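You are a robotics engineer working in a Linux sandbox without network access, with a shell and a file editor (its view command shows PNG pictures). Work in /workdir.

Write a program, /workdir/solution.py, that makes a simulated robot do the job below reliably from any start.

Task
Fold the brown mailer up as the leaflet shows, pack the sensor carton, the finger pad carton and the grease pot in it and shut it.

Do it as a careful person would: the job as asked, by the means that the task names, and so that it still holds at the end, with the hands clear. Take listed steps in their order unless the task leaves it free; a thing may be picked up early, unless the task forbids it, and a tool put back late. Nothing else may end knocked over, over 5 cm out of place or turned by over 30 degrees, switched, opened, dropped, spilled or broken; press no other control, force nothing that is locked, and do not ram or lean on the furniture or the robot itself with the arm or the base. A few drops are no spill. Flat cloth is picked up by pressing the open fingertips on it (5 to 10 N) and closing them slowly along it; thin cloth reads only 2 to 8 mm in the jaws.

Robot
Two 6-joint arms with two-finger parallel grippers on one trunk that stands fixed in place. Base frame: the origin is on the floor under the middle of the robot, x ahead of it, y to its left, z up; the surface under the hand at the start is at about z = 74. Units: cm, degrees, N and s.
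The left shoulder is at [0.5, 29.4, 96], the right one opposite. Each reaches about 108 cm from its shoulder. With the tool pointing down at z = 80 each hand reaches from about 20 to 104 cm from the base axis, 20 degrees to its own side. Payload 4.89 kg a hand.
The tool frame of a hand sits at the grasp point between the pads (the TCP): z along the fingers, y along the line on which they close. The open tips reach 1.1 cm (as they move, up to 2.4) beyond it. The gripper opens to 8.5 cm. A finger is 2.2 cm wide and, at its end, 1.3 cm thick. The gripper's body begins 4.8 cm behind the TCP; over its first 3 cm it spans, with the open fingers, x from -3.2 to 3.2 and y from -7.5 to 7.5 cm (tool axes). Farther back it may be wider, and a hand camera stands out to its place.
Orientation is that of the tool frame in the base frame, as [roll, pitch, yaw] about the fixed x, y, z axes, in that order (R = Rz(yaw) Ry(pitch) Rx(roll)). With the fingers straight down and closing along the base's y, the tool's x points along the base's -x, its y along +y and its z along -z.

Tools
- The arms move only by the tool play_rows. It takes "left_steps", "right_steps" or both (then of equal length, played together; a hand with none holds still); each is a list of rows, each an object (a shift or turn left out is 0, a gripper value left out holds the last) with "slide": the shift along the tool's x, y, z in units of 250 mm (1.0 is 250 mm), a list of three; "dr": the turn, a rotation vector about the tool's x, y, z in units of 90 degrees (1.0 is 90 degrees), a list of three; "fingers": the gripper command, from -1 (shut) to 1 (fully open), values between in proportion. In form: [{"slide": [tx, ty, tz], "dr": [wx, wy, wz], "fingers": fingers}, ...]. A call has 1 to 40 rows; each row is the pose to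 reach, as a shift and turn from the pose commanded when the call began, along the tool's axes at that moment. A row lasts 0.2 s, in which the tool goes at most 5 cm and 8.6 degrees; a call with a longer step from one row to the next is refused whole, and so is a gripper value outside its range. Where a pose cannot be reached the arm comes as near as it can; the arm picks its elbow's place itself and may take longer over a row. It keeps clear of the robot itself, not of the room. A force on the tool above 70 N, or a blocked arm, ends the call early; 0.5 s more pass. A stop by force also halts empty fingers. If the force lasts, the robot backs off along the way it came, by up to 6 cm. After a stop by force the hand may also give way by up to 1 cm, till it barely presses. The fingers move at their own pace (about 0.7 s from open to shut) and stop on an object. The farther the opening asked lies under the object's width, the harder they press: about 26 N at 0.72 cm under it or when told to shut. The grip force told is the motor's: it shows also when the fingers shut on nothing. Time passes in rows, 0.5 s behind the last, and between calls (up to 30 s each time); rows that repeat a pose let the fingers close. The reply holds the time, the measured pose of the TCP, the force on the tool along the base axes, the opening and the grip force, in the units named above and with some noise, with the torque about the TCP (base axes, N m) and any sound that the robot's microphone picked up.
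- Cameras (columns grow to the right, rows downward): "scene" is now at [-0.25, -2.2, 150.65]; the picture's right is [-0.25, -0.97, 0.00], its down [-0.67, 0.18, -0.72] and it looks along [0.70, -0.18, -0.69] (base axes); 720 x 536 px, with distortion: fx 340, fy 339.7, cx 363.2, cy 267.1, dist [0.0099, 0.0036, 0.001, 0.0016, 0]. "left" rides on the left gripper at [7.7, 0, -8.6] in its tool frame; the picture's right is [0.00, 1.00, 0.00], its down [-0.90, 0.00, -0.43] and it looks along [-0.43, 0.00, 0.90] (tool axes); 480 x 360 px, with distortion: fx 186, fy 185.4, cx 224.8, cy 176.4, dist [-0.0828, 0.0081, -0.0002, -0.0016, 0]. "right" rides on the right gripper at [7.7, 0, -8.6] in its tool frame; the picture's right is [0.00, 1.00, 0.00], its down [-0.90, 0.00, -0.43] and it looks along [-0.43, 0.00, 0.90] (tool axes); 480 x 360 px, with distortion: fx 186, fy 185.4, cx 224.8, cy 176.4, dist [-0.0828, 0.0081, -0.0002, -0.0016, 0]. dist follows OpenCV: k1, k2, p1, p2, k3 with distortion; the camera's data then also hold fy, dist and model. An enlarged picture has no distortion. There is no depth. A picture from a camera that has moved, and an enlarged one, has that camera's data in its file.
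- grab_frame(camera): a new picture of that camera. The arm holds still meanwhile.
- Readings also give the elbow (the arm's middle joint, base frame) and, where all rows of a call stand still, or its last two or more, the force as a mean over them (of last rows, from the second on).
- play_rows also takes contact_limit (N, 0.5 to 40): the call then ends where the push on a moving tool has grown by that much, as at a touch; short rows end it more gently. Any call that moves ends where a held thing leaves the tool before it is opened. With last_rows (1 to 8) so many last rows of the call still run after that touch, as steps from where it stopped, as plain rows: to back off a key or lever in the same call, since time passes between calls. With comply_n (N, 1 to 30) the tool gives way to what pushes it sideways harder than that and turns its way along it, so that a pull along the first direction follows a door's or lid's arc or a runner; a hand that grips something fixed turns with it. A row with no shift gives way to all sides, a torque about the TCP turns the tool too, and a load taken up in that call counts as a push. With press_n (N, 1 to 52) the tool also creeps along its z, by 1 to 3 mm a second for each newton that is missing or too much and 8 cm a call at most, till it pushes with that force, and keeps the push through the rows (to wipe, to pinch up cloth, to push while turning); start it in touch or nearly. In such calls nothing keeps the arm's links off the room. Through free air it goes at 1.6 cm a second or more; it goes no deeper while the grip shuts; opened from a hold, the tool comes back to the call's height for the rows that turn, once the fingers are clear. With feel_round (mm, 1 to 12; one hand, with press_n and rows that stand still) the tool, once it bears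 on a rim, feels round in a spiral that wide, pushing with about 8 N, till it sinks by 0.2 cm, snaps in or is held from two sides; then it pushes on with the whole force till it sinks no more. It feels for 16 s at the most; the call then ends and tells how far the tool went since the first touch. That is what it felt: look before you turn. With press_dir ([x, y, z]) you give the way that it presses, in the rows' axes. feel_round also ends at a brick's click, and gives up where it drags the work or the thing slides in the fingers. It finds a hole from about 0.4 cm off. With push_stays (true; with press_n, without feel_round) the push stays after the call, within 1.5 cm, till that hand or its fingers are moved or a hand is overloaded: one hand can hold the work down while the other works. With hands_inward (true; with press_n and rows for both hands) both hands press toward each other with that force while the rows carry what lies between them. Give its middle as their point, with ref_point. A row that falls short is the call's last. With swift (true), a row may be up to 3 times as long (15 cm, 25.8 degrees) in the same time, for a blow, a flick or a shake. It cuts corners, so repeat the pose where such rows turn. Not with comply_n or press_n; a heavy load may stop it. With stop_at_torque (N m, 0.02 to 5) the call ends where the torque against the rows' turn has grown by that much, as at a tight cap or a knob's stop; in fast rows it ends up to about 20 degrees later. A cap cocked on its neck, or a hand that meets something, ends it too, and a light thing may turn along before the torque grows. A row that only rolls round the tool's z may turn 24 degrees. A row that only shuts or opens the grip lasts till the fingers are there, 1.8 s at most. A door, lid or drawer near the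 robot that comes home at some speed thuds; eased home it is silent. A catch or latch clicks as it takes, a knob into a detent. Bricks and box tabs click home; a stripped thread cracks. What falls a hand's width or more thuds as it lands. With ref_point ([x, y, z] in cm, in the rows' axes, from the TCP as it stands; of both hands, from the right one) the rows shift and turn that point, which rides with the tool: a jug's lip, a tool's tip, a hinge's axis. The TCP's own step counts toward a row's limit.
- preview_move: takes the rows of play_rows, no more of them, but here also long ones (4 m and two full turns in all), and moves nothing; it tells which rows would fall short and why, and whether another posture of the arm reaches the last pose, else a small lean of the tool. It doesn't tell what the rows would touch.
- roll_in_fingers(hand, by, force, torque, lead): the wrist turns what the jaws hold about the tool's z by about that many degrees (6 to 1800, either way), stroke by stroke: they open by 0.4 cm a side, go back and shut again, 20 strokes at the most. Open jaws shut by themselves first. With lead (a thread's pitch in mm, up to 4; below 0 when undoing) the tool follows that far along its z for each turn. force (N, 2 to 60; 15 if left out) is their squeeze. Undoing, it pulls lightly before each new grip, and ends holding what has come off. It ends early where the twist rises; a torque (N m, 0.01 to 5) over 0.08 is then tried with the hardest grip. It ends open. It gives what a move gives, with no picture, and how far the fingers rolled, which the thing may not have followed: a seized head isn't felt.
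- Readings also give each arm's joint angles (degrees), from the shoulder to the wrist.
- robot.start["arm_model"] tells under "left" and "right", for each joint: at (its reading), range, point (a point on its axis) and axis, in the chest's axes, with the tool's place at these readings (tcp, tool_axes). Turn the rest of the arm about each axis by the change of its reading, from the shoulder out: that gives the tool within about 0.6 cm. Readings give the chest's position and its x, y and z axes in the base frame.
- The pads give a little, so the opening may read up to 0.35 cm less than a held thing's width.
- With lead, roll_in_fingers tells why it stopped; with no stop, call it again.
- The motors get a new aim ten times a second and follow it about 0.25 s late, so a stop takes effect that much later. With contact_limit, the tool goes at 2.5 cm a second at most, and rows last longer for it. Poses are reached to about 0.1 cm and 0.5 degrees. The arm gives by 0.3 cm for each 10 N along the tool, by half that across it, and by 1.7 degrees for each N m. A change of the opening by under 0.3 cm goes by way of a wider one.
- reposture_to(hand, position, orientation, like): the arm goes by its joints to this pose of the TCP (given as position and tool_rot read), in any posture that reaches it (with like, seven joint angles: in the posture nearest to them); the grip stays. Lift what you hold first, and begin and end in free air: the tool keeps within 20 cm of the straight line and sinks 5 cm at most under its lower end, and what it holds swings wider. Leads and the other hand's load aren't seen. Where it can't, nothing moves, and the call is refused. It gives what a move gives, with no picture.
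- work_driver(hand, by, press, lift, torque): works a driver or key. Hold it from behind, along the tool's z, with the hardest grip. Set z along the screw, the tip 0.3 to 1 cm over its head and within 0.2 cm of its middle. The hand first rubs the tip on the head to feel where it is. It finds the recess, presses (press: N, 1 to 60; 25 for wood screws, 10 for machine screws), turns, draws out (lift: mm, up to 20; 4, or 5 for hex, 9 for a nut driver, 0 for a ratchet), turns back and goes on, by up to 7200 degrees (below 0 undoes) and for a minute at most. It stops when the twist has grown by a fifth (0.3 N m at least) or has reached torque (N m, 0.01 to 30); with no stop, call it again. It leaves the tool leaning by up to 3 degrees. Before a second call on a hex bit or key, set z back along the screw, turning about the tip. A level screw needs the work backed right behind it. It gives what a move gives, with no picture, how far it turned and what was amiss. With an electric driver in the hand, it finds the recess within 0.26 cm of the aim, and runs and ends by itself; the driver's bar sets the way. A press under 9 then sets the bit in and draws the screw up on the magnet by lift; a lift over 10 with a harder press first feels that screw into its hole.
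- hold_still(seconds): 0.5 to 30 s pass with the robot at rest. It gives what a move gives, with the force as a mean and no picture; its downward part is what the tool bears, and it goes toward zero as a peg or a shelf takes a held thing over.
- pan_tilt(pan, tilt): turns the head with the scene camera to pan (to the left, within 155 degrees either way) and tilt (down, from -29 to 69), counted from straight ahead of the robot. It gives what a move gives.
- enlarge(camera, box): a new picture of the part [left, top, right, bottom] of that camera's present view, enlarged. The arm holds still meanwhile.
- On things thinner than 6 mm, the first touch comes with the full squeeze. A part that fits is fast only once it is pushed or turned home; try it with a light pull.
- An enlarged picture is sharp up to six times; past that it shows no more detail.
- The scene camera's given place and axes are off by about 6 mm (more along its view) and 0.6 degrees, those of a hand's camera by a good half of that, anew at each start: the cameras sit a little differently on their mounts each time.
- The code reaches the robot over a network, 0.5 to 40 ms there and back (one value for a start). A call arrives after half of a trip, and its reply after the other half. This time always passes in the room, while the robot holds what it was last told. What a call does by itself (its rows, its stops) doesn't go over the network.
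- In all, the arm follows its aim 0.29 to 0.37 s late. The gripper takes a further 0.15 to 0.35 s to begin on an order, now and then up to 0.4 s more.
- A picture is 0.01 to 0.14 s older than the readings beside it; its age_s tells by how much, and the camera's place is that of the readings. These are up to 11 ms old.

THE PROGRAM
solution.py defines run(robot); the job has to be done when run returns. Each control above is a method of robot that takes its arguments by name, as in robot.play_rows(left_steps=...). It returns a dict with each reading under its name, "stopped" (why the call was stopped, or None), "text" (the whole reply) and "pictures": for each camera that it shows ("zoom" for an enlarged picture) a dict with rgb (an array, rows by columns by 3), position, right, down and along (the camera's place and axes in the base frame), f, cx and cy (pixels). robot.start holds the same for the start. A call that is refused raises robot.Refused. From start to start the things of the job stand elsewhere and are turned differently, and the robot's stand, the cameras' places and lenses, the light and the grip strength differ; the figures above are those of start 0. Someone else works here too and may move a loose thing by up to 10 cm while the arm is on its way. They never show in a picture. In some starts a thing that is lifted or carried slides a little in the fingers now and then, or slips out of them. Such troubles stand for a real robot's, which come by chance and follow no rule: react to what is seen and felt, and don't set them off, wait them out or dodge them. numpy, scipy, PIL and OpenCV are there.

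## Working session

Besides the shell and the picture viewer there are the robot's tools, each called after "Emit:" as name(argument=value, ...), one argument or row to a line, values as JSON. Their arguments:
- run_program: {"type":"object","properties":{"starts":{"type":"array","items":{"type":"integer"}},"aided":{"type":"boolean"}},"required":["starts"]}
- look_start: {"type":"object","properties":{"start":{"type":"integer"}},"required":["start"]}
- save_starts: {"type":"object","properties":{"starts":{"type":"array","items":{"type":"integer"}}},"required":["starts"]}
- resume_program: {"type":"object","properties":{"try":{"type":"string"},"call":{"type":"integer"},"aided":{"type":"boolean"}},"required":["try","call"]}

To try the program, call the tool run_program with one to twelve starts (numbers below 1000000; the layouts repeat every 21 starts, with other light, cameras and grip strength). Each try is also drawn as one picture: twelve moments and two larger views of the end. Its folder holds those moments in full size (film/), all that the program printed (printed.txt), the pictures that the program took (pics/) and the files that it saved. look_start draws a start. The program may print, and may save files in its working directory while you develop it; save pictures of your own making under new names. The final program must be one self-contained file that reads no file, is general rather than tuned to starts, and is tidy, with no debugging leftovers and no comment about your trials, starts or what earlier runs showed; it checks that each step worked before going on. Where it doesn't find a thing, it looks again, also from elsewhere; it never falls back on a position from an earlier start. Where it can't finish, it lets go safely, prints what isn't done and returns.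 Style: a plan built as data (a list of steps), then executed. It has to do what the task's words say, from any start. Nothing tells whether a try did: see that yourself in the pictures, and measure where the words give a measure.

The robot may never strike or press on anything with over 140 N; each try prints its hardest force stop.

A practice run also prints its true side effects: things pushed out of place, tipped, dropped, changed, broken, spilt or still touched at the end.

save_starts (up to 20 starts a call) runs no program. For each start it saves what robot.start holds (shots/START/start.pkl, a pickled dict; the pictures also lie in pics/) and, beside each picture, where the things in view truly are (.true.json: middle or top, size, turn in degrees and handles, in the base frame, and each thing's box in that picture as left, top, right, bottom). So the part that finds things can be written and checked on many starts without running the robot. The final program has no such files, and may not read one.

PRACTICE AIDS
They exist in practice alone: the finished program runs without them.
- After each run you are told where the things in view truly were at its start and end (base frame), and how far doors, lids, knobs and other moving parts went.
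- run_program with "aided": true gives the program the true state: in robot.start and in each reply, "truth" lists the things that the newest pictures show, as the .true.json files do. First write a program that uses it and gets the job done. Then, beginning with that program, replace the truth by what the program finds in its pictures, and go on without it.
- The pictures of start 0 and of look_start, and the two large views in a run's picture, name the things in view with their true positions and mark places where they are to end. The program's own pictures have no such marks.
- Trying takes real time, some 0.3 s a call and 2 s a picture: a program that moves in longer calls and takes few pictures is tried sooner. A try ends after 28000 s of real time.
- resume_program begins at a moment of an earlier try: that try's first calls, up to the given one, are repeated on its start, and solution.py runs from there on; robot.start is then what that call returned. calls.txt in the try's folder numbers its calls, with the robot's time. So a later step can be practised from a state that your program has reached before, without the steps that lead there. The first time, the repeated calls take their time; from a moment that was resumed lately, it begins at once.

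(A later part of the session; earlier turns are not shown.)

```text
start 132: the program ran to its end; ended at 923 s after 388 calls; force stops 0; side effects: none; picture: runs/046_start132/film.png
truly, at the start (base frame, cm): brown mailer middle [72.5, -5.3, 74.1], turned 172.0 degrees; sensor carton middle [95.1, 15.4, 75.1], turned 89.0 degrees; brown mailer inside top [72.4, -5.7, 74.2], turned 172.0 degrees; finger pad carton middle [99.5, -0.2, 75.0], turned 82.0 degrees; grease pot middle [52.8, -28.8, 75.2], turned 169.0 degrees; brown mailer tuck flap middle [69.4, -27.7, 74.1], turned to -0.0 degrees (shut 90.0, open 0.0); brown mailer right lid wing middle [60.3, -19.2, 74.1], turned to 0.0 degrees (shut 90.0, open 0.0); brown mailer lid middle [70.4, -20.5, 74.1], turned to -0.0 degrees (shut 90.0, open 0.0); brown mailer left lid wing middle [80.4, -22.0, 74.1], turned to 0.0 degrees (shut 90.0, open 0.0); brown mailer right back ear middle [60.5, -11.3, 74.1], turned to 0.0 degrees (shut 90.0, open 0.0); brown mailer back wall middle [71.4, -13.0, 74.1], turned to -0.0 degrees (shut 90.0, open 0.0); brown mailer right front ear middle [62.6, 3.7, 74.1], turned to -0.0 degrees (shut 90.0, open 0.0); brown mailer left back ear middle [82.4, -14.3, 74.1], turned to 0.0 degrees (shut 90.0, open 0.0); brown mailer right outer wall middle [60.9, -3.7, 74.1], turned to -0.0 degrees (shut 90.0, open 0.0); brown mailer right wall top middle [58.1, -3.3, 74.1], turned to -0.0 degrees (shut 90.0, open 0.0); brown mailer front wall middle [73.5, 2.3, 74.1], turned to 0.0 degrees (shut 90.0, open 0.0)
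truly, at the end (base frame, cm): brown mailer middle [63.9, -14.6, 74.1], turned -104.0 degrees; sensor carton middle [63.3, -19.4, 75.3], turned 76.0 degrees; brown mailer inside top [64.3, -14.7, 74.2], turned -104.0 degrees; finger pad carton middle [65.9, -9.7, 75.2], turned 76.0 degrees; grease pot middle [64.4, -14.5, 75.4], turned 155.0 degrees; shallow arm cover middle [70.0, 62.9, 76.3], turned -135.0 degrees; brown mailer right wall top middle [61.8, -23.2, 79.3], turned to 88.8 degrees (shut 90.0, open 0.0); brown mailer right outer wall middle [61.7, -23.4, 76.7], turned to 89.5 degrees (shut 90.0, open 0.0); brown mailer right lid wing middle [61.8, -22.6, 77.3], turned to 88.8 degrees (shut 90.0, open 0.0); brown mailer right inner wall middle [61.8, -22.9, 76.8], turned to 90.4 degrees (shut 90.0, open 0.0)
truly, parts that move: brown mailer tuck flap turns from 90 (shut) to 0 (open) degrees: -0 at the start, -4 to 139.1 on the way, 89.6 at the end; brown mailer right lid wing turns from 90 (shut) to 0 (open) degrees: 0 at the start, 0 to 146 on the way, 88.8 at the end; brown mailer lid turns from 90 (shut) to 0 (open) degrees: -0 at the start, -72.1 to 90 on the way, 90 at the end; brown mailer left lid wing turns from 90 (shut) to 0 (open) degrees: 0 at the start, 0 to 144.3 on the way, 88.8 at the end; brown mailer right back ear turns from 90 (shut) to 0 (open) degrees: 0 at the start, -41.4 to 147.6 on the way, 89.5 at the end; brown mailer back wall turns from 90 (shut) to 0 (open) degrees: -0 at the start, -0 to 161.7 on the way, 90.7 at the end; brown mailer right front ear turns from 90 (shut) to 0 (open) degrees: -0 at the start, -62.6 to 172 on the way, 89.4 at the end; brown mailer left back ear turns from 90 (shut) to 0 (open) degrees: 0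 at the start, -73.8 to 153.1 on the way, 89.5 at the end
The mailer is folded, packed and shut.

start 133: the program ran to its end; ended at 772 s after 325 calls; force stops 0; side effects: none; picture: runs/046_start133/film.png
truly, at the start (base frame, cm): brown mailer middle [67.8, -19.6, 74.1], turned 39.0 degrees; sensor carton middle [88.9, 19.5, 75.1], turned 142.0 degrees; brown mailer inside top [67.6, -19.3, 74.2], turned 39.0 degrees; finger pad carton middle [101.7, 0.3, 75.0], turned -11.0 degrees; grease pot middle [49.0, -34.5, 75.2], turned -168.0 degrees; brown mailer left inner wall middle [54.5, -30.6, 74.1], turned to -0.0 degrees (shut 90.0, open 0.0); brown mailer left wall top middle [56.6, -28.8, 74.1], turned to -0.0 degrees (shut 90.0, open 0.0); brown mailer left outer wall middle [58.8, -27.0, 74.1], turned to -0.0 degrees (shut 90.0, open 0.0); brown mailer left front ear middle [64.1, -32.4, 74.1], turned to -0.0 degrees (shut 90.0, open 0.0); brown mailer left back ear middle [54.5, -20.8, 74.1], turned to 0.0 degrees (shut 90.0, open 0.0); brown mailer front wall middle [72.7, -25.5, 74.1], turned to 0.0 degrees (shut 90.0, open 0.0); brown mailer left lid wing middle [50.2, -14.1, 74.1], turned to 0.0 degrees (shut 90.0, open 0.0); brown mailer right lid wing middle [65.9, -1.2, 74.1], turned to 0.0 degrees (shut 90.0, open 0.0); brown mailer back wall middle [63.0, -13.6, 74.1], turned to -0.0 degrees (shut 90.0, open 0.0); brown mailer tuck flap middle [53.6, -2.1, 74.1], turned to -0.0 degrees (shut 90.0, open 0.0); brown mailer lid middle [58.2, -7.8, 74.1], turned to -0.0 degrees (shut 90.0, open 0.0)
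truly, at the end (base frame, cm): brown mailer middle [64.0, -17.5, 74.1], turned -100.0 degrees; sensor carton middle [88.9, 19.5, 75.1], turned 142.0 degrees; brown mailer inside top [64.4, -17.6, 74.2], turned -100.0 degrees; finger pad carton middle [86.2, 7.9, 75.0], turned -11.0 degrees; grease pot middle [43.7, -35.9, 75.2], turned -166.0 degrees; brown mailer right inner wall middle [61.0, -34.6, 74.2], turned to 0.8 degrees (shut 90.0, open 0.0); brown mailer right wall top middle [61.5, -31.8, 74.1], turned to 0.8 degrees (shut 90.0, open 0.0); brown mailer right lid wing middle [71.0, -29.1, 83.2], turned to 0.0 degrees (shut 90.0, open 0.0); shallow arm cover middle [70.0, 62.9, 76.3], turned -135.0 degrees; brown mailer right front ear middle [59.4, -25.7, 76.7], turned to 90.0 degrees (shut 90.0, open 0.0); brown mailer right outer wall middle [62.0, -29.1, 74.1], turned to -0.0 degrees (shut 90.0, open 0.0); brown mailer right back ear middle [65.5, -26.9, 76.7], turned to 86.6 degrees (shut 90.0, open 0.0); brown mailer front wall middle [58.8, -16.6, 76.7], turned to 85.7 degrees (shut 90.0, open 0.0); brown mailer tuck flap middle [76.6, -19.8, 89.0], turned to 20.4 degrees (shut 90.0, open 0.0); masking tape middle [78.0, -66.2, 75.2], turned -135.0 degrees; brown mailer lid middle [72.6, -19.1, 83.1], turned to -36.3 degrees (shut 90.0, open 0.0)
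truly, parts that move: brown mailer left inner wall turns from 90 (shut) to 0 (open) degrees: -0 at the start, -0.3 to 133.1 on the way, 68.9 at the end; brown mailer left wall top turns from 90 (shut) to 0 (open) degrees: -0 at the start, -0.5 to 59.7 on the way, 32.3 at the end; brown mailer left outer wall turns from 90 (shut) to 0 (open) degrees: -0 at the start, -0.3 to 91.9 on the way, 42.6 at the end; brown mailer left front ear turns from 90 (shut) to 0 (open) degrees: -0 at the start, -61 to 155.2 on the way, 87.7 at the end; brown mailer left back ear turns from 90 (shut) to 0 (open) degrees: 0 at the start, -73.1 to 148.9 on the way, 86.3 at the end; brown mailer front wall turns from 90 (shut) to 0 (open) degrees: 0 at the start, 0 to 157.9 on the way, 85.7 at the end; brown mailer left lid wing turns from 90 (shut) to 0 (open) degrees: 0 at the start, 0 to 0.2 on the way, 0.1 at the end; brown mailer right lid wing turns from 90 (shut) to 0 (open) degrees: 0 at the start, 0 to 0 on the way, 0 at the end
Trying to lock the left side wall: the side wall's tab did not click home.
Trying to lock the left side wall: the side wall's tab did not click home.
Trying to lock the left side wall: the side wall's tab did not click home.
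Not done: lock the left side wall; raise and crease the right side wall; lock the right side wall; pack the sensor carton at the right end; pack the finger pad carton at the left end; pack the grease pot between them; see that all is packed; fold the lid's wings and tuck flap; shut the lid

start 135: the program ran to its end; ended at 911 s after 382 calls; force stops 0; side effects: none; picture: runs/046_start135/film.png
truly, at the start (base frame, cm): brown mailer middle [73.3, -17.4, 74.1], turned 21.0 degrees; sensor carton middle [86.5, 16.4, 75.1], turned 131.0 degrees; brown mailer inside top [73.2, -17.0, 74.2], turned 21.0 degrees; finger pad carton middle [94.0, 11.0, 75.0], turned -41.0 degrees; grease pot middle [58.9, -35.7, 75.2], turned 52.0 degrees; brown mailer tuck flap middle [65.1, 3.6, 74.1], turned to -0.0 degrees (shut 90.0, open 0.0); brown mailer left front ear middle [65.8, -28.4, 74.1], turned to -0.0 degrees (shut 90.0, open 0.0); brown mailer right lid wing middle [77.2, 0.7, 74.1], turned to 0.0 degrees (shut 90.0, open 0.0); brown mailer lid middle [67.7, -3.1, 74.1], turned to -0.0 degrees (shut 90.0, open 0.0); brown mailer left inner wall middle [57.2, -23.7, 74.1], turned to -0.0 degrees (shut 90.0, open 0.0); brown mailer left wall top middle [59.8, -22.7, 74.1], turned to -0.0 degrees (shut 90.0, open 0.0); brown mailer left outer wall middle [62.4, -21.6, 74.1], turned to -0.0 degrees (shut 90.0, open 0.0); brown mailer front wall middle [76.1, -24.5, 74.1], turned to 0.0 degrees (shut 90.0, open 0.0); brown mailer left lid wing middle [58.2, -6.7, 74.1], turned to 0.0 degrees (shut 90.0, open 0.0); brown mailer back wall middle [70.5, -10.2, 74.1], turned to -0.0 degrees (shut 90.0, open 0.0); brown mailer right back ear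 middle [80.9, -6.3, 74.1], turned to 0.0 degrees (shut 90.0, open 0.0)
truly, at the end (base frame, cm): brown mailer middle [63.0, -16.2, 74.1], turned -100.0 degrees; brown mailer inside top [63.4, -16.2, 74.2], turned -100.0 degrees; finger pad carton middle [64.8, -11.4, 75.2], turned -100.0 degrees; grease pot middle [63.5, -16.7, 75.4], turned 56.0 degrees; brown mailer right wall top middle [61.5, -24.9, 79.3], turned to 92.7 degrees (shut 90.0, open 0.0); shallow arm cover middle [70.0, 62.9, 76.3], turned -135.0 degrees; brown mailer right outer wall middle [61.5, -25.1, 76.7], turned to 89.5 degrees (shut 90.0, open 0.0); brown mailer right lid wing middle [61.5, -24.3, 77.2], turned to 88.8 degrees (shut 90.0, open 0.0); brown mailer right inner wall middle [61.6, -24.6, 76.7], turned to 86.5 degrees (shut 90.0, open 0.0)
truly, parts that move: brown mailer tuck flap turns from 90 (shut) to 0 (open) degrees: -0 at the start, -2.7 to 137.1 on the way, 88.8 at the end; brown mailer left front ear turns from 90 (shut) to 0 (open) degrees: -0 at the start, -61.8 to 157.8 on the way, 89.4 at the end; brown mailer right lid wing turns from 90 (shut) to 0 (open) degrees: 0 at the start, 0 to 140.4 on the way, 88.8 at the end; brown mailer lid turns from 90 (shut) to 0 (open) degrees: -0 at the start, -71.4 to 90.7 on the way, 90.7 at the end; brown mailer left inner wall turns from 90 (shut) to 0 (open) degrees: -0 at the start, -39.9 to 95.4 on the way, 89.7 at the end; brown mailer left wall top turns from 90 (shut) to 0 (open) degrees: -0 at the start, -0 to 104.8 on the way, 89.5 at the end; brown mailer left outer wall turns from 90 (shut) to 0 (open) degrees: -0 at the start, -0.2 to 90.3 on the way, 89.5 at the end; brown mailer front wall turns from 90 (shut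) to 0 (open) degrees: 0 at the start, 0 to 158.2 on the way, 89 at the end
The mailer is folded, packed and shut.

start 136: the program ran to its end; ended at 905 s after 373 calls; force stops 0; side effects: none; picture: runs/046_start136/film.png
truly, at the start (base frame, cm): brown mailer middle [66.2, -15.5, 74.1], turned -122.0 degrees; sensor carton middle [94.8, -1.0, 75.1], turned -81.0 degrees; brown mailer inside top [66.5, -15.7, 74.2], turned -122.0 degrees; finger pad carton middle [87.6, 19.1, 75.0], turned 163.0 degrees; grease pot middle [69.8, -39.6, 75.2], turned -21.0 degrees; brown mailer right back ear middle [66.7, -28.9, 74.1], turned to 0.0 degrees (shut 90.0, open 0.0); brown mailer right lid wing middle [73.9, -32.3, 74.1], turned to 0.0 degrees (shut 90.0, open 0.0); brown mailer right inner wall middle [57.0, -30.2, 74.1], turned to -0.0 degrees (shut 90.0, open 0.0); brown mailer right wall top middle [58.5, -27.8, 74.1], turned to -0.0 degrees (shut 90.0, open 0.0); brown mailer right outer wall middle [60.0, -25.4, 74.1], turned to -0.0 degrees (shut 90.0, open 0.0); brown mailer left front ear middle [65.6, -2.2, 74.1], turned to -0.0 degrees (shut 90.0, open 0.0); brown mailer back wall middle [72.7, -19.6, 74.1], turned to -0.0 degrees (shut 90.0, open 0.0); brown mailer lid middle [79.1, -23.6, 74.1], turned to -0.0 degrees (shut 90.0, open 0.0); brown mailer right front ear middle [53.9, -20.9, 74.1], turned to -0.0 degrees (shut 90.0, open 0.0); brown mailer left inner wall middle [75.3, -0.8, 74.1], turned to -0.0 degrees (shut 90.0, open 0.0); brown mailer left wall top middle [73.9, -3.2, 74.1], turned to -0.0 degrees (shut 90.0, open 0.0)
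truly, at the end (base frame, cm): brown mailer middle [57.5, -24.8, 74.1], turned -105.0 degrees; sensor carton middle [57.0, -29.5, 75.3], turned -105.0 degrees; brown mailer inside top [57.9, -24.9, 74.2], turned -105.0 degrees; finger pad carton middle [59.6, -19.6, 75.2], turned -104.0 degrees; grease pot middle [57.8, -24.8, 75.4], turned -26.0 degrees; brown mailer right wall top middle [55.3, -33.4, 79.3], turned to 89.1 degrees (shut 90.0, open 0.0); brown mailer right outer wall middle [55.2, -33.6, 76.7], turned to 89.5 degrees (shut 90.0, open 0.0); brown mailer right lid wing middle [55.3, -32.8, 77.2], turned to 88.8 degrees (shut 90.0, open 0.0); brown mailer right inner wall middle [55.3, -33.1, 76.8], turned to 90.1 degrees (shut 90.0, open 0.0); shallow arm cover middle [66.5, 59.4, 76.3], turned -135.0 degrees; brown mailer lid middle [57.5, -24.8, 79.1], turned to 90.8 degrees (shut 90.0, open 0.0); brown mailer front wall middle [52.5, -23.5, 76.7], turned to 89.0 degrees (shut 90.0, open 0.0); brown mailer tuck flap middle [52.7, -23.6, 76.6], turned to 88.7 degrees (shut 90.0, open 0.0); brown mailer back wall middle [62.4, -26.1, 76.7], turned to 91.5 degrees (shut 90.0, open 0.0); brown mailer left wall top middle [59.7, -16.2, 79.3], turned to 91.2 degrees (shut 90.0, open 0.0); brown mailer left lid wing middle [59.5, -16.8, 77.2], turned to 88.8 degrees (shut 90.0, open 0.0)
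truly, parts that move: brown mailer right back ear turns from 90 (shut) to 0 (open) degrees: 0 at the start, -42.5 to 155.9 on the way, 89.5 at the end; brown mailer right lid wing turns from 90 (shut) to 0 (open) degrees: 0 at the start, 0 to 145.7 on the way, 88.8 at the end; brown mailer right inner wall turns from 90 (shut) to 0 (open) degrees: -0 at the start, -35.5 to 105.3 on the way, 90.1 at the end; brown mailer right wall top turns from 90 (shut) to 0 (open) degrees: -0 at the start, -0 to 106 on the way, 89.1 at the end; brown mailer right outer wall turns from 90 (shut) to 0 (open) degrees: -0 at the start, -0.3 to 90.2 on the way, 89.5 at the end; brown mailer left front ear turns from 90 (shut) to 0 (open) degrees: -0 at the start, -60.6 to 156.9 on the way, 89.4 at the end; brown mailer back wall turns from 90 (shut) to 0 (open) degrees: -0 at the start, -0 to 162.4 on the way, 91.5 at the end; brown mailer lid turns from 90 (shut) to 0 (open) degrees: -0 at the start, -73.9 to 90.9 on the way, 90.8 at the end
The mailer is folded, packed and shut.

start 137: the program ran to its end; ended at 891 s after 360 calls; force stops 0; side effects: none; picture: runs/046_start137/film.png
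truly, at the start (base frame, cm): brown mailer middle [60.6, 52.3, 74.1], turned 95.0 degrees; sensor carton middle [54.8, 79.3, 75.1], turned 178.0 degrees; brown mailer inside top [60.2, 52.2, 74.2], turned 95.0 degrees; finger pad carton middle [44.1, 76.5, 75.0], turned -173.0 degrees; grease pot middle [56.7, 16.7, 75.2], turned 169.0 degrees; brown mailer tuck flap middle [38.2, 50.5, 74.1], turned to -0.0 degrees (shut 90.0, open 0.0); brown mailer lid middle [45.4, 51.0, 74.1], turned to -0.0 degrees (shut 90.0, open 0.0); brown mailer left lid wing middle [46.1, 40.9, 74.1], turned to 0.0 degrees (shut 90.0, open 0.0); brown mailer back wall middle [53.0, 51.6, 74.1], turned to -0.0 degrees (shut 90.0, open 0.0); brown mailer right lid wing middle [44.4, 61.2, 74.1], turned to 0.0 degrees (shut 90.0, open 0.0); brown mailer left back ear middle [54.0, 40.6, 74.1], turned to 0.0 degrees (shut 90.0, open 0.0); brown mailer right back ear middle [52.3, 62.7, 74.1], turned to 0.0 degrees (shut 90.0, open 0.0); brown mailer left outer wall middle [61.6, 40.6, 74.1], turned to -0.0 degrees (shut 90.0, open 0.0); brown mailer left wall top middle [61.8, 37.8, 74.1], turned to -0.0 degrees (shut 90.0, open 0.0); brown mailer left inner wall middle [62.0, 35.0, 74.1], turned to -0.0 degrees (shut 90.0, open 0.0); brown mailer right outer wall middle [59.7, 63.9, 74.1], turned to -0.0 degrees (shut 90.0, open 0.0)
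truly, at the end (base frame, cm): brown mailer middle [46.0, 26.8, 74.1], turned -77.0 degrees; sensor carton middle [47.3, 21.4, 75.3], turned 102.0 degrees; brown mailer left wall top middle [44.0, 35.5, 79.3], turned to 90.5 degrees (shut 90.0, open 0.0); brown mailer left lid wing middle [44.0, 34.9, 77.3], turned to 88.8 degrees (shut 90.0, open 0.0); brown mailer left outer wall middle [44.0, 35.7, 76.7], turned to 89.5 degrees (shut 90.0, open 0.0); brown mailer left inner wall middle [44.1, 35.2, 76.8], turned to 88.7 degrees (shut 90.0, open 0.0); brown mailer left front ear middle [41.2, 34.8, 76.6], turned to 89.4 degrees (shut 90.0, open 0.0); brown mailer lid middle [46.0, 26.8, 79.2], turned to 90.0 degrees (shut 90.0, open 0.0); brown mailer back wall middle [50.9, 28.0, 76.7], turned to 91.5 degrees (shut 90.0, open 0.0); brown mailer tuck flap middle [41.2, 25.7, 76.7], turned to 89.6 degrees (shut 90.0, open 0.0); brown mailer front wall middle [41.0, 25.7, 76.7], turned to 89.0 degrees (shut 90.0, open 0.0); brown mailer right wall top middle [48.0, 18.2, 79.3], turned to 91.8 degrees (shut 90.0, open 0.0); brown mailer right lid wing middle [47.7, 18.7, 77.3], turned to 88.8 degrees (shut 90.0, open 0.0); brown mailer right inner wall middle [47.9, 18.5, 76.8], turned to 87.4 degrees (shut 90.0, open 0.0); brown mailer right back ear middle [50.8, 18.8, 76.5], turned to 89.5 degrees (shut 90.0, open 0.0); brown mailer right outer wall middle [48.0, 18.0, 76.7], turned to 89.5 degrees (shut 90.0, open 0.0)
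truly, parts that move: brown mailer tuck flap turns from 90 (shut) to 0 (open) degrees: -0 at the start, -2.8 to 138.4 on the way, 89.6 at the end; brown mailer lid turns from 90 (shut) to 0 (open) degrees: -0 at the start, -73.5 to 90.1 on the way, 90 at the end; brown mailer left lid wing turns from 90 (shut) to 0 (open) degrees: 0 at the start, 0 to 147.4 on the way, 88.8 at the end; brown mailer back wall turns from 90 (shut) to 0 (open) degrees: -0 at the start, -0 to 162.4 on the way, 91.5 at the end; brown mailer right lid wing turns from 90 (shut) to 0 (open) degrees: 0 at the start, 0 to 142.1 on the way, 88.8 at the end; brown mailer left back ear turns from 90 (shut) to 0 (open) degrees: 0 at the start, -42.8 to 157.6 on the way, 89.5 at the end; brown mailer right back ear turns from 90 (shut) to 0 (open) degrees: 0 at the start, -75.8 to 150.9 on the way, 89.5 at the end; brown mailer left outer wall turns from 90 (shut) to 0 (open) degrees: -0 at the start, -0.2 to 90.6 on the way, 89.5 at the end
The mailer is folded, packed and shut.

start 138: the program ran to its end; ended at 806 s after 343 calls; force stops 0; side effects: none; picture: runs/046_start138/film.png
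truly, at the start (base frame, cm): brown mailer middle [64.6, 37.9, 74.1], turned -114.0 degrees; sensor carton middle [54.9, 72.5, 75.1], turned 137.0 degrees; brown mailer inside top [65.0, 37.7, 74.2], turned -114.0 degrees; finger pad carton middle [81.7, 70.7, 75.0], turned -57.0 degrees; grease pot middle [69.2, 6.8, 75.2], turned -130.0 degrees; brown mailer left front ear middle [62.3, 51.1, 74.1], turned to -0.0 degrees (shut 90.0, open 0.0); brown mailer front wall middle [57.6, 41.1, 74.1], turned to 0.0 degrees (shut 90.0, open 0.0); brown mailer right inner wall middle [57.5, 22.1, 74.1], turned to -0.0 degrees (shut 90.0, open 0.0); brown mailer left wall top middle [70.6, 51.1, 74.1], turned to -0.0 degrees (shut 90.0, open 0.0); brown mailer left inner wall middle [71.7, 53.6, 74.1], turned to -0.0 degrees (shut 90.0, open 0.0); brown mailer left outer wall middle [69.4, 48.5, 74.1], turned to -0.0 degrees (shut 90.0, open 0.0); brown mailer right wall top middle [58.6, 24.7, 74.1], turned to -0.0 degrees (shut 90.0, open 0.0); brown mailer right back ear middle [66.9, 24.7, 74.1], turned to 0.0 degrees (shut 90.0, open 0.0); brown mailer right outer wall middle [59.8, 27.2, 74.1], turned to -0.0 degrees (shut 90.0, open 0.0); brown mailer right lid wing middle [74.5, 22.3, 74.1], turned to 0.0 degrees (shut 90.0, open 0.0); brown mailer right front ear middle [53.2, 30.9, 74.1], turned to -0.0 degrees (shut 90.0, open 0.0)
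truly, at the end (base frame, cm): brown mailer middle [63.5, 26.4, 74.1], turned -74.0 degrees; sensor carton middle [54.9, 72.5, 75.1], turned 137.0 degrees; brown mailer inside top [63.9, 26.5, 74.2], turned -74.0 degrees; finger pad carton middle [81.7, 70.7, 75.0], turned -57.0 degrees; grease pot middle [73.6, -2.6, 75.2], turned -131.0 degrees; brown mailer left wall top middle [60.0, 38.2, 78.4], turned to 38.1 degrees (shut 90.0, open 0.0); brown mailer left inner wall middle [60.7, 35.9, 79.5], turned to 70.3 degrees (shut 90.0, open 0.0); brown mailer left lid wing middle [69.0, 38.7, 83.2], turned to 0.1 degrees (shut 90.0, open 0.0); brown mailer left outer wall middle [60.5, 36.7, 76.2], turned to 52.2 degrees (shut 90.0, open 0.0); brown mailer left front ear middle [58.2, 33.8, 76.6], turned to 98.3 degrees (shut 90.0, open 0.0); brown mailer left back ear middle [64.0, 35.7, 76.7], turned to 92.6 degrees (shut 90.0, open 0.0); brown mailer tuck flap middle [75.6, 30.1, 89.0], turned to 21.6 degrees (shut 90.0, open 0.0); brown mailer lid middle [71.8, 28.9, 83.1], turned to -37.6 degrees (shut 90.0, open 0.0); brown mailer front wall middle [58.5, 25.0, 76.7], turned to 88.0 degrees (shut 90.0, open 0.0); brown mailer back wall middle [68.5, 27.9, 76.7], turned to 86.8 degrees (shut 90.0, open 0.0)
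truly, parts that move: brown mailer left front ear turns from 90 (shut) to 0 (open) degrees: -0 at the start, -58.3 to 172 on the way, 98.3 at the end; brown mailer front wall turns from 90 (shut) to 0 (open) degrees: 0 at the start, 0 to 157.2 on the way, 88 at the end; brown mailer right inner wall turns from 90 (shut) to 0 (open) degrees: -0 at the start, -0 to 1.3 on the way, 0.8 at the end; brown mailer left wall top turns from 90 (shut) to 0 (open) degrees: -0 at the start, -0 to 78.7 on the way, 38.1 at the end; brown mailer left inner wall turns from 90 (shut) to 0 (open) degrees: -0 at the start, -23.9 to 122.7 on the way, 70.3 at the end; brown mailer left outer wall turns from 90 (shut) to 0 (open) degrees: -0 at the start, -2.7 to 91.8 on the way, 52.2 at the end; brown mailer right wall top turns from 90 (shut) to 0 (open) degrees: -0 at the start, -0 to 2.9 on the way, 0.7 at the end; brown mailer right back ear turns from 90 (shut) to 0 (open) degrees: 0 at the start, -74.6 to 151.8 on the way, 87.3 at the end
Trying to raise the front wall: the flap did not lift.
Trying to raise the front wall: the front wall is not seen where it should stand.
Trying to lock the left side wall: the side wall's tab did not click home.
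Trying to lock the left side wall: the side wall's tab did not click home.
Trying to lock the left side wall: the side wall's tab did not click home.
Not done: lock the left side wall; raise and crease the right side wall; lock the right side wall; pack the sensor carton at the right end; pack the finger pad carton at the left end; pack the grease pot between them; see that all is packed; fold the lid's wings and tuck flap; shut the lid

start 139: the program ran to its end; ended at 989 s after 413 calls; force stops 0; side effects: none; picture: runs/046_start139/film.png
truly, at the start (base frame, cm): brown mailer middle [77.7, -16.5, 74.1], turned 70.0 degrees; sensor carton middle [84.3, 7.8, 75.1], turned -88.0 degrees; brown mailer inside top [77.4, -16.4, 74.2], turned 70.0 degrees; finger pad carton middle [96.0, 10.7, 75.0], turned 144.0 degrees; grease pot middle [51.8, -25.1, 75.2], turned -15.0 degrees; brown mailer left lid wing middle [59.8, -20.8, 74.1], turned to 0.0 degrees (shut 90.0, open 0.0); brown mailer tuck flap middle [56.5, -8.8, 74.1], turned to -0.0 degrees (shut 90.0, open 0.0); brown mailer left back ear middle [66.9, -24.3, 74.1], turned to 0.0 degrees (shut 90.0, open 0.0); brown mailer lid middle [63.3, -11.3, 74.1], turned to -0.0 degrees (shut 90.0, open 0.0); brown mailer right lid wing middle [66.7, -1.7, 74.1], turned to 0.0 degrees (shut 90.0, open 0.0); brown mailer back wall middle [70.5, -13.9, 74.1], turned to -0.0 degrees (shut 90.0, open 0.0); brown mailer left wall top middle [72.8, -30.2, 74.1], turned to -0.0 degrees (shut 90.0, open 0.0); brown mailer left inner wall middle [71.9, -32.8, 74.1], turned to -0.0 degrees (shut 90.0, open 0.0); brown mailer left outer wall middle [73.8, -27.5, 74.1], turned to -0.0 degrees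 (shut 90.0, open 0.0); brown mailer right back ear middle [74.4, -3.6, 74.1], turned to 0.0 degrees (shut 90.0, open 0.0); brown mailer right inner wall middle [83.6, -0.2, 74.1], turned to 0.0 degrees (shut 90.0, open 0.0)
truly, at the end (base frame, cm): brown mailer middle [58.8, -23.7, 74.1], turned -94.0 degrees; brown mailer inside top [59.2, -23.7, 74.2], turned -94.0 degrees; grease pot middle [59.3, -23.3, 75.4], turned 2.0 degrees; brown mailer right wall top middle [58.1, -32.5, 79.3], turned to 91.7 degrees (shut 90.0, open 0.0); brown mailer right outer wall middle [58.1, -32.7, 76.7], turned to 89.5 degrees (shut 90.0, open 0.0); brown mailer right lid wing middle [58.1, -31.9, 77.2], turned to 88.8 degrees (shut 90.0, open 0.0); brown mailer right inner wall middle [58.1, -32.2, 76.8], turned to 87.5 degrees (shut 90.0, open 0.0); brown mailer lid middle [58.8, -23.7, 79.1], turned to 90.8 degrees (shut 90.0, open 0.0); brown mailer front wall middle [53.6, -23.3, 76.7], turned to 89.0 degrees (shut 90.0, open 0.0); shallow arm cover middle [70.0, 62.9, 76.3], turned -135.0 degrees; brown mailer tuck flap middle [53.8, -23.3, 76.6], turned to 88.7 degrees (shut 90.0, open 0.0); brown mailer back wall middle [63.8, -24.0, 76.7], turned to 91.4 degrees (shut 90.0, open 0.0); brown mailer left wall top middle [59.4, -14.8, 79.3], turned to 89.7 degrees (shut 90.0, open 0.0)
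truly, parts that move: brown mailer left lid wing turns from 90 (shut) to 0 (open) degrees: 0 at the start, 0 to 140.6 on the way, 88.8 at the end; brown mailer tuck flap turns from 90 (shut) to 0 (open) degrees: -0 at the start, -2.9 to 139.7 on the way, 88.7 at the end; brown mailer left back ear turns from 90 (shut) to 0 (open) degrees: 0 at the start, -73.8 to 146 on the way, 89.5 at the end; brown mailer lid turns from 90 (shut) to 0 (open) degrees: -0 at the start, -71.8 to 90.9 on the way, 90.8 at the end; brown mailer right lid wing turns from 90 (shut) to 0 (open) degrees: 0 at the start, 0 to 147 on the way, 88.8 at the end; brown mailer back wall turns from 90 (shut) to 0 (open) degrees: -0 at the start, -0 to 161.8 on the way, 91.4 at the end; brown mailer left wall top turns from 90 (shut) to 0 (open) degrees: -0 at the start, -0.4 to 103.6 on the way, 89.7 at the end; brown mailer left inner wall turns from 90 (shut) to 0 (open) degrees: -0 at the start, -42.3 to 99.2 on the way, 89.5 at the end
Trying to fold the right ears in: the right front ear is not seen where it should stand.
The mailer is folded, packed and shut.

start 140: the program ran to its end; ended at 877 s after 361 calls; force stops 0; side effects: none; picture: runs/046_start140/film.png
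truly, at the start (base frame, cm): brown mailer middle [50.6, 44.7, 74.1], turned -107.0 degrees; sensor carton middle [64.1, 62.1, 75.1], turned 71.0 degrees; brown mailer inside top [50.9, 44.6, 74.2], turned -107.0 degrees; finger pad carton middle [40.8, 73.7, 75.0], turned 44.0 degrees; grease pot middle [60.9, 19.1, 75.2], turned 0.0 degrees; brown mailer front wall middle [43.2, 47.0, 74.1], turned to 0.0 degrees (shut 90.0, open 0.0); brown mailer left front ear middle [46.6, 57.5, 74.1], turned to -0.0 degrees (shut 90.0, open 0.0); brown mailer left outer wall middle [54.0, 55.9, 74.1], turned to 0.0 degrees (shut 90.0, open 0.0); brown mailer left wall top middle [54.8, 58.6, 74.1], turned to -0.0 degrees (shut 90.0, open 0.0); brown mailer left inner wall middle [55.6, 61.3, 74.1], turned to -0.0 degrees (shut 90.0, open 0.0); brown mailer right front ear middle [40.1, 36.4, 74.1], turned to -0.0 degrees (shut 90.0, open 0.0); brown mailer back wall middle [57.9, 42.5, 74.1], turned to 0.0 degrees (shut 90.0, open 0.0); brown mailer left back ear middle [61.0, 53.1, 74.1], turned to 0.0 degrees (shut 90.0, open 0.0); brown mailer right outer wall middle [47.1, 33.5, 74.1], turned to -0.0 degrees (shut 90.0, open 0.0); brown mailer right wall top middle [46.3, 30.8, 74.1], turned to -0.0 degrees (shut 90.0, open 0.0); brown mailer right back ear middle [54.5, 32.0, 74.1], turned to 0.0 degrees (shut 90.0, open 0.0)
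truly, at the end (base frame, cm): brown mailer middle [46.3, 30.4, 74.1], turned -69.0 degrees; sensor carton middle [48.2, 25.9, 75.3], turned 111.0 degrees; finger pad carton middle [44.8, 35.2, 75.2], turned 111.0 degrees; brown mailer left wall top middle [43.1, 38.7, 79.3], turned to 90.0 degrees (shut 90.0, open 0.0); brown mailer left lid wing middle [43.2, 38.1, 77.3], turned to 88.8 degrees (shut 90.0, open 0.0); brown mailer left outer wall middle [43.1, 38.9, 76.7], turned to 89.5 degrees (shut 90.0, open 0.0); brown mailer left inner wall middle [43.2, 38.4, 76.8], turned to 89.2 degrees (shut 90.0, open 0.0); brown mailer left front ear middle [40.4, 37.6, 76.6], turned to 89.4 degrees (shut 90.0, open 0.0); brown mailer lid middle [46.3, 30.4, 79.2], turned to 89.7 degrees (shut 90.0, open 0.0); brown mailer back wall middle [51.0, 32.2, 76.7], turned to 91.5 degrees (shut 90.0, open 0.0); brown mailer tuck flap middle [41.7, 28.6, 76.8], turned to 89.8 degrees (shut 90.0, open 0.0); brown mailer front wall middle [41.5, 28.6, 76.7], turned to 89.0 degrees (shut 90.0, open 0.0); brown mailer right wall top middle [49.5, 22.1, 79.3], turned to 90.7 degrees (shut 90.0, open 0.0); brown mailer right lid wing middle [49.1, 22.6, 77.3], turned to 88.7 degrees (shut 90.0, open 0.0); brown mailer right back ear middle [52.1, 23.1, 76.5], turned to 89.5 degrees (shut 90.0, open 0.0); brown mailer right inner wall middle [49.4, 22.3, 76.8], turned to 88.5 degrees (shut 90.0, open 0.0)
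truly, parts that move: brown mailer front wall turns from 90 (shut) to 0 (open) degrees: 0 at the start, 0 to 156.3 on the way, 89 at the end; brown mailer left front ear turns from 90 (shut) to 0 (open) degrees: -0 at the start, -55 to 157.5 on the way, 89.4 at the end; brown mailer left outer wall turns from 90 (shut) to 0 (open) degrees: 0 at the start, -0.3 to 90.4 on the way, 89.5 at the end; brown mailer left wall top turns from 90 (shut) to 0 (open) degrees: -0 at the start, -0.5 to 99 on the way, 90 at the end; brown mailer left inner wall turns from 90 (shut) to 0 (open) degrees: -0 at the start, -38.2 to 100.3 on the way, 89.2 at the end; brown mailer right front ear turns from 90 (shut) to 0 (open) degrees: -0 at the start, -55 to 162.3 on the way, 89.4 at the end; brown mailer back wall turns from 90 (shut) to 0 (open) degrees: 0 at the start, 0 to 162.7 on the way, 91.5 at the end; brown mailer left back ear turns from 90 (shut) to 0 (open) degrees: 0 at the start, -43.3 to 154 on the way, 89.5 at the end
The mailer is folded, packed and shut.

start 143: the program ran to its end; ended at 874 s after 363 calls; force stops 0; side effects: none; picture: runs/046_start143/film.png
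truly, at the start (base frame, cm): brown mailer middle [49.6, 45.9, 74.1], turned 27.0 degrees; sensor carton middle [47.1, 81.9, 75.1], turned -106.0 degrees; brown mailer inside top [49.5, 46.3, 74.2], turned 27.0 degrees; finger pad carton middle [60.7, 73.9, 75.0], turned 139.0 degrees; grease pot middle [40.0, 24.4, 75.2], turned -58.0 degrees; brown mailer lid middle [42.8, 59.6, 74.1], turned to -0.0 degrees (shut 90.0, open 0.0); brown mailer back wall middle [46.2, 52.8, 74.1], turned to -0.0 degrees (shut 90.0, open 0.0); brown mailer left lid wing middle [33.6, 55.1, 74.1], turned to 0.0 degrees (shut 90.0, open 0.0); brown mailer left back ear middle [36.4, 47.7, 74.1], turned to 0.0 degrees (shut 90.0, open 0.0); brown mailer tuck flap middle [39.5, 66.1, 74.1], turned to -0.0 degrees (shut 90.0, open 0.0); brown mailer right lid wing middle [51.8, 64.3, 74.1], turned to 0.0 degrees (shut 90.0, open 0.0); brown mailer right back ear middle [56.1, 57.6, 74.1], turned to 0.0 degrees (shut 90.0, open 0.0); brown mailer left outer wall middle [39.2, 40.7, 74.1], turned to -0.0 degrees (shut 90.0, open 0.0); brown mailer right outer wall middle [60.1, 51.2, 74.1], turned to -0.0 degrees (shut 90.0, open 0.0); brown mailer left wall top middle [36.7, 39.4, 74.1], turned to -0.0 degrees (shut 90.0, open 0.0); brown mailer front wall middle [53.1, 39.1, 74.1], turned to 0.0 degrees (shut 90.0, open 0.0)
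truly, at the end (base frame, cm): brown mailer middle [41.5, 27.6, 74.1], turned -52.0 degrees; sensor carton middle [45.1, 24.0, 75.3], turned -53.0 degrees; brown mailer inside top [41.9, 27.9, 74.2], turned -52.0 degrees; finger pad carton middle [38.3, 33.1, 75.2], turned 128.0 degrees; grease pot middle [41.9, 28.6, 75.4], turned 7.0 degrees; brown mailer left lid wing middle [38.2, 36.2, 84.2], turned to 70.8 degrees (shut 90.0, open 0.0); brown mailer tuck flap middle [42.9, 28.7, 90.0], turned to 62.2 degrees (shut 90.0, open 0.0); brown mailer lid middle [45.0, 30.3, 84.3], turned to 5.2 degrees (shut 90.0, open 0.0); brown mailer left inner wall middle [35.6, 35.4, 79.2], turned to 61.5 degrees (shut 90.0, open 0.0); brown mailer left wall top middle [34.1, 37.4, 78.4], turned to 54.5 degrees (shut 90.0, open 0.0); brown mailer back wall middle [45.5, 30.7, 76.7], turned to 91.5 degrees (shut 90.0, open 0.0); brown mailer left outer wall middle [35.0, 36.1, 76.1], turned to 51.2 degrees (shut 90.0, open 0.0); brown mailer right lid wing middle [48.7, 22.5, 84.2], turned to 84.3 degrees (shut 90.0, open 0.0); brown mailer left front ear middle [33.8, 32.7, 76.6], turned to 92.6 degrees (shut 90.0, open 0.0); brown mailer right wall top middle [47.0, 20.6, 79.3], turned to 92.3 degrees (shut 90.0, open 0.0); brown mailer front wall middle [37.4, 24.5, 76.7], turned to 87.3 degrees (shut 90.0, open 0.0)
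truly, parts that move: brown mailer lid turns from 90 (shut) to 0 (open) degrees: -0 at the start, -73.7 to 24.1 on the way, 5.2 at the end; brown mailer back wall turns from 90 (shut) to 0 (open) degrees: -0 at the start, -0 to 162.6 on the way, 91.5 at the end; brown mailer left lid wing turns from 90 (shut) to 0 (open) degrees: 0 at the start, 0 to 144.3 on the way, 70.8 at the end; brown mailer left back ear turns from 90 (shut) to 0 (open) degrees: 0 at the start, -43 to 158.2 on the way, 91.4 at the end; brown mailer tuck flap turns from 90 (shut) to 0 (open) degrees: -0 at the start, -4.6 to 140.1 on the way, 62.2 at the end; brown mailer right lid wing turns from 90 (shut) to 0 (open) degrees: 0 at the start, 0 to 142.7 on the way, 84.3 at the end; brown mailer right back ear turns from 90 (shut) to 0 (open) degrees: 0 at the start, -76.4 to 152.1 on the way, 89.5 at the end; brown mailer left outer wall turns from 90 (shut) to 0 (open) degrees: -0 at the start, -0.3 to 89.8 on the way, 51.2 at the end
Trying to shut the lid: the lid has caught on something.
Trying to shut the lid: the lid has caught on something.
Trying to shut the lid: the arms cannot take that way.
Not done: shut the lid
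```

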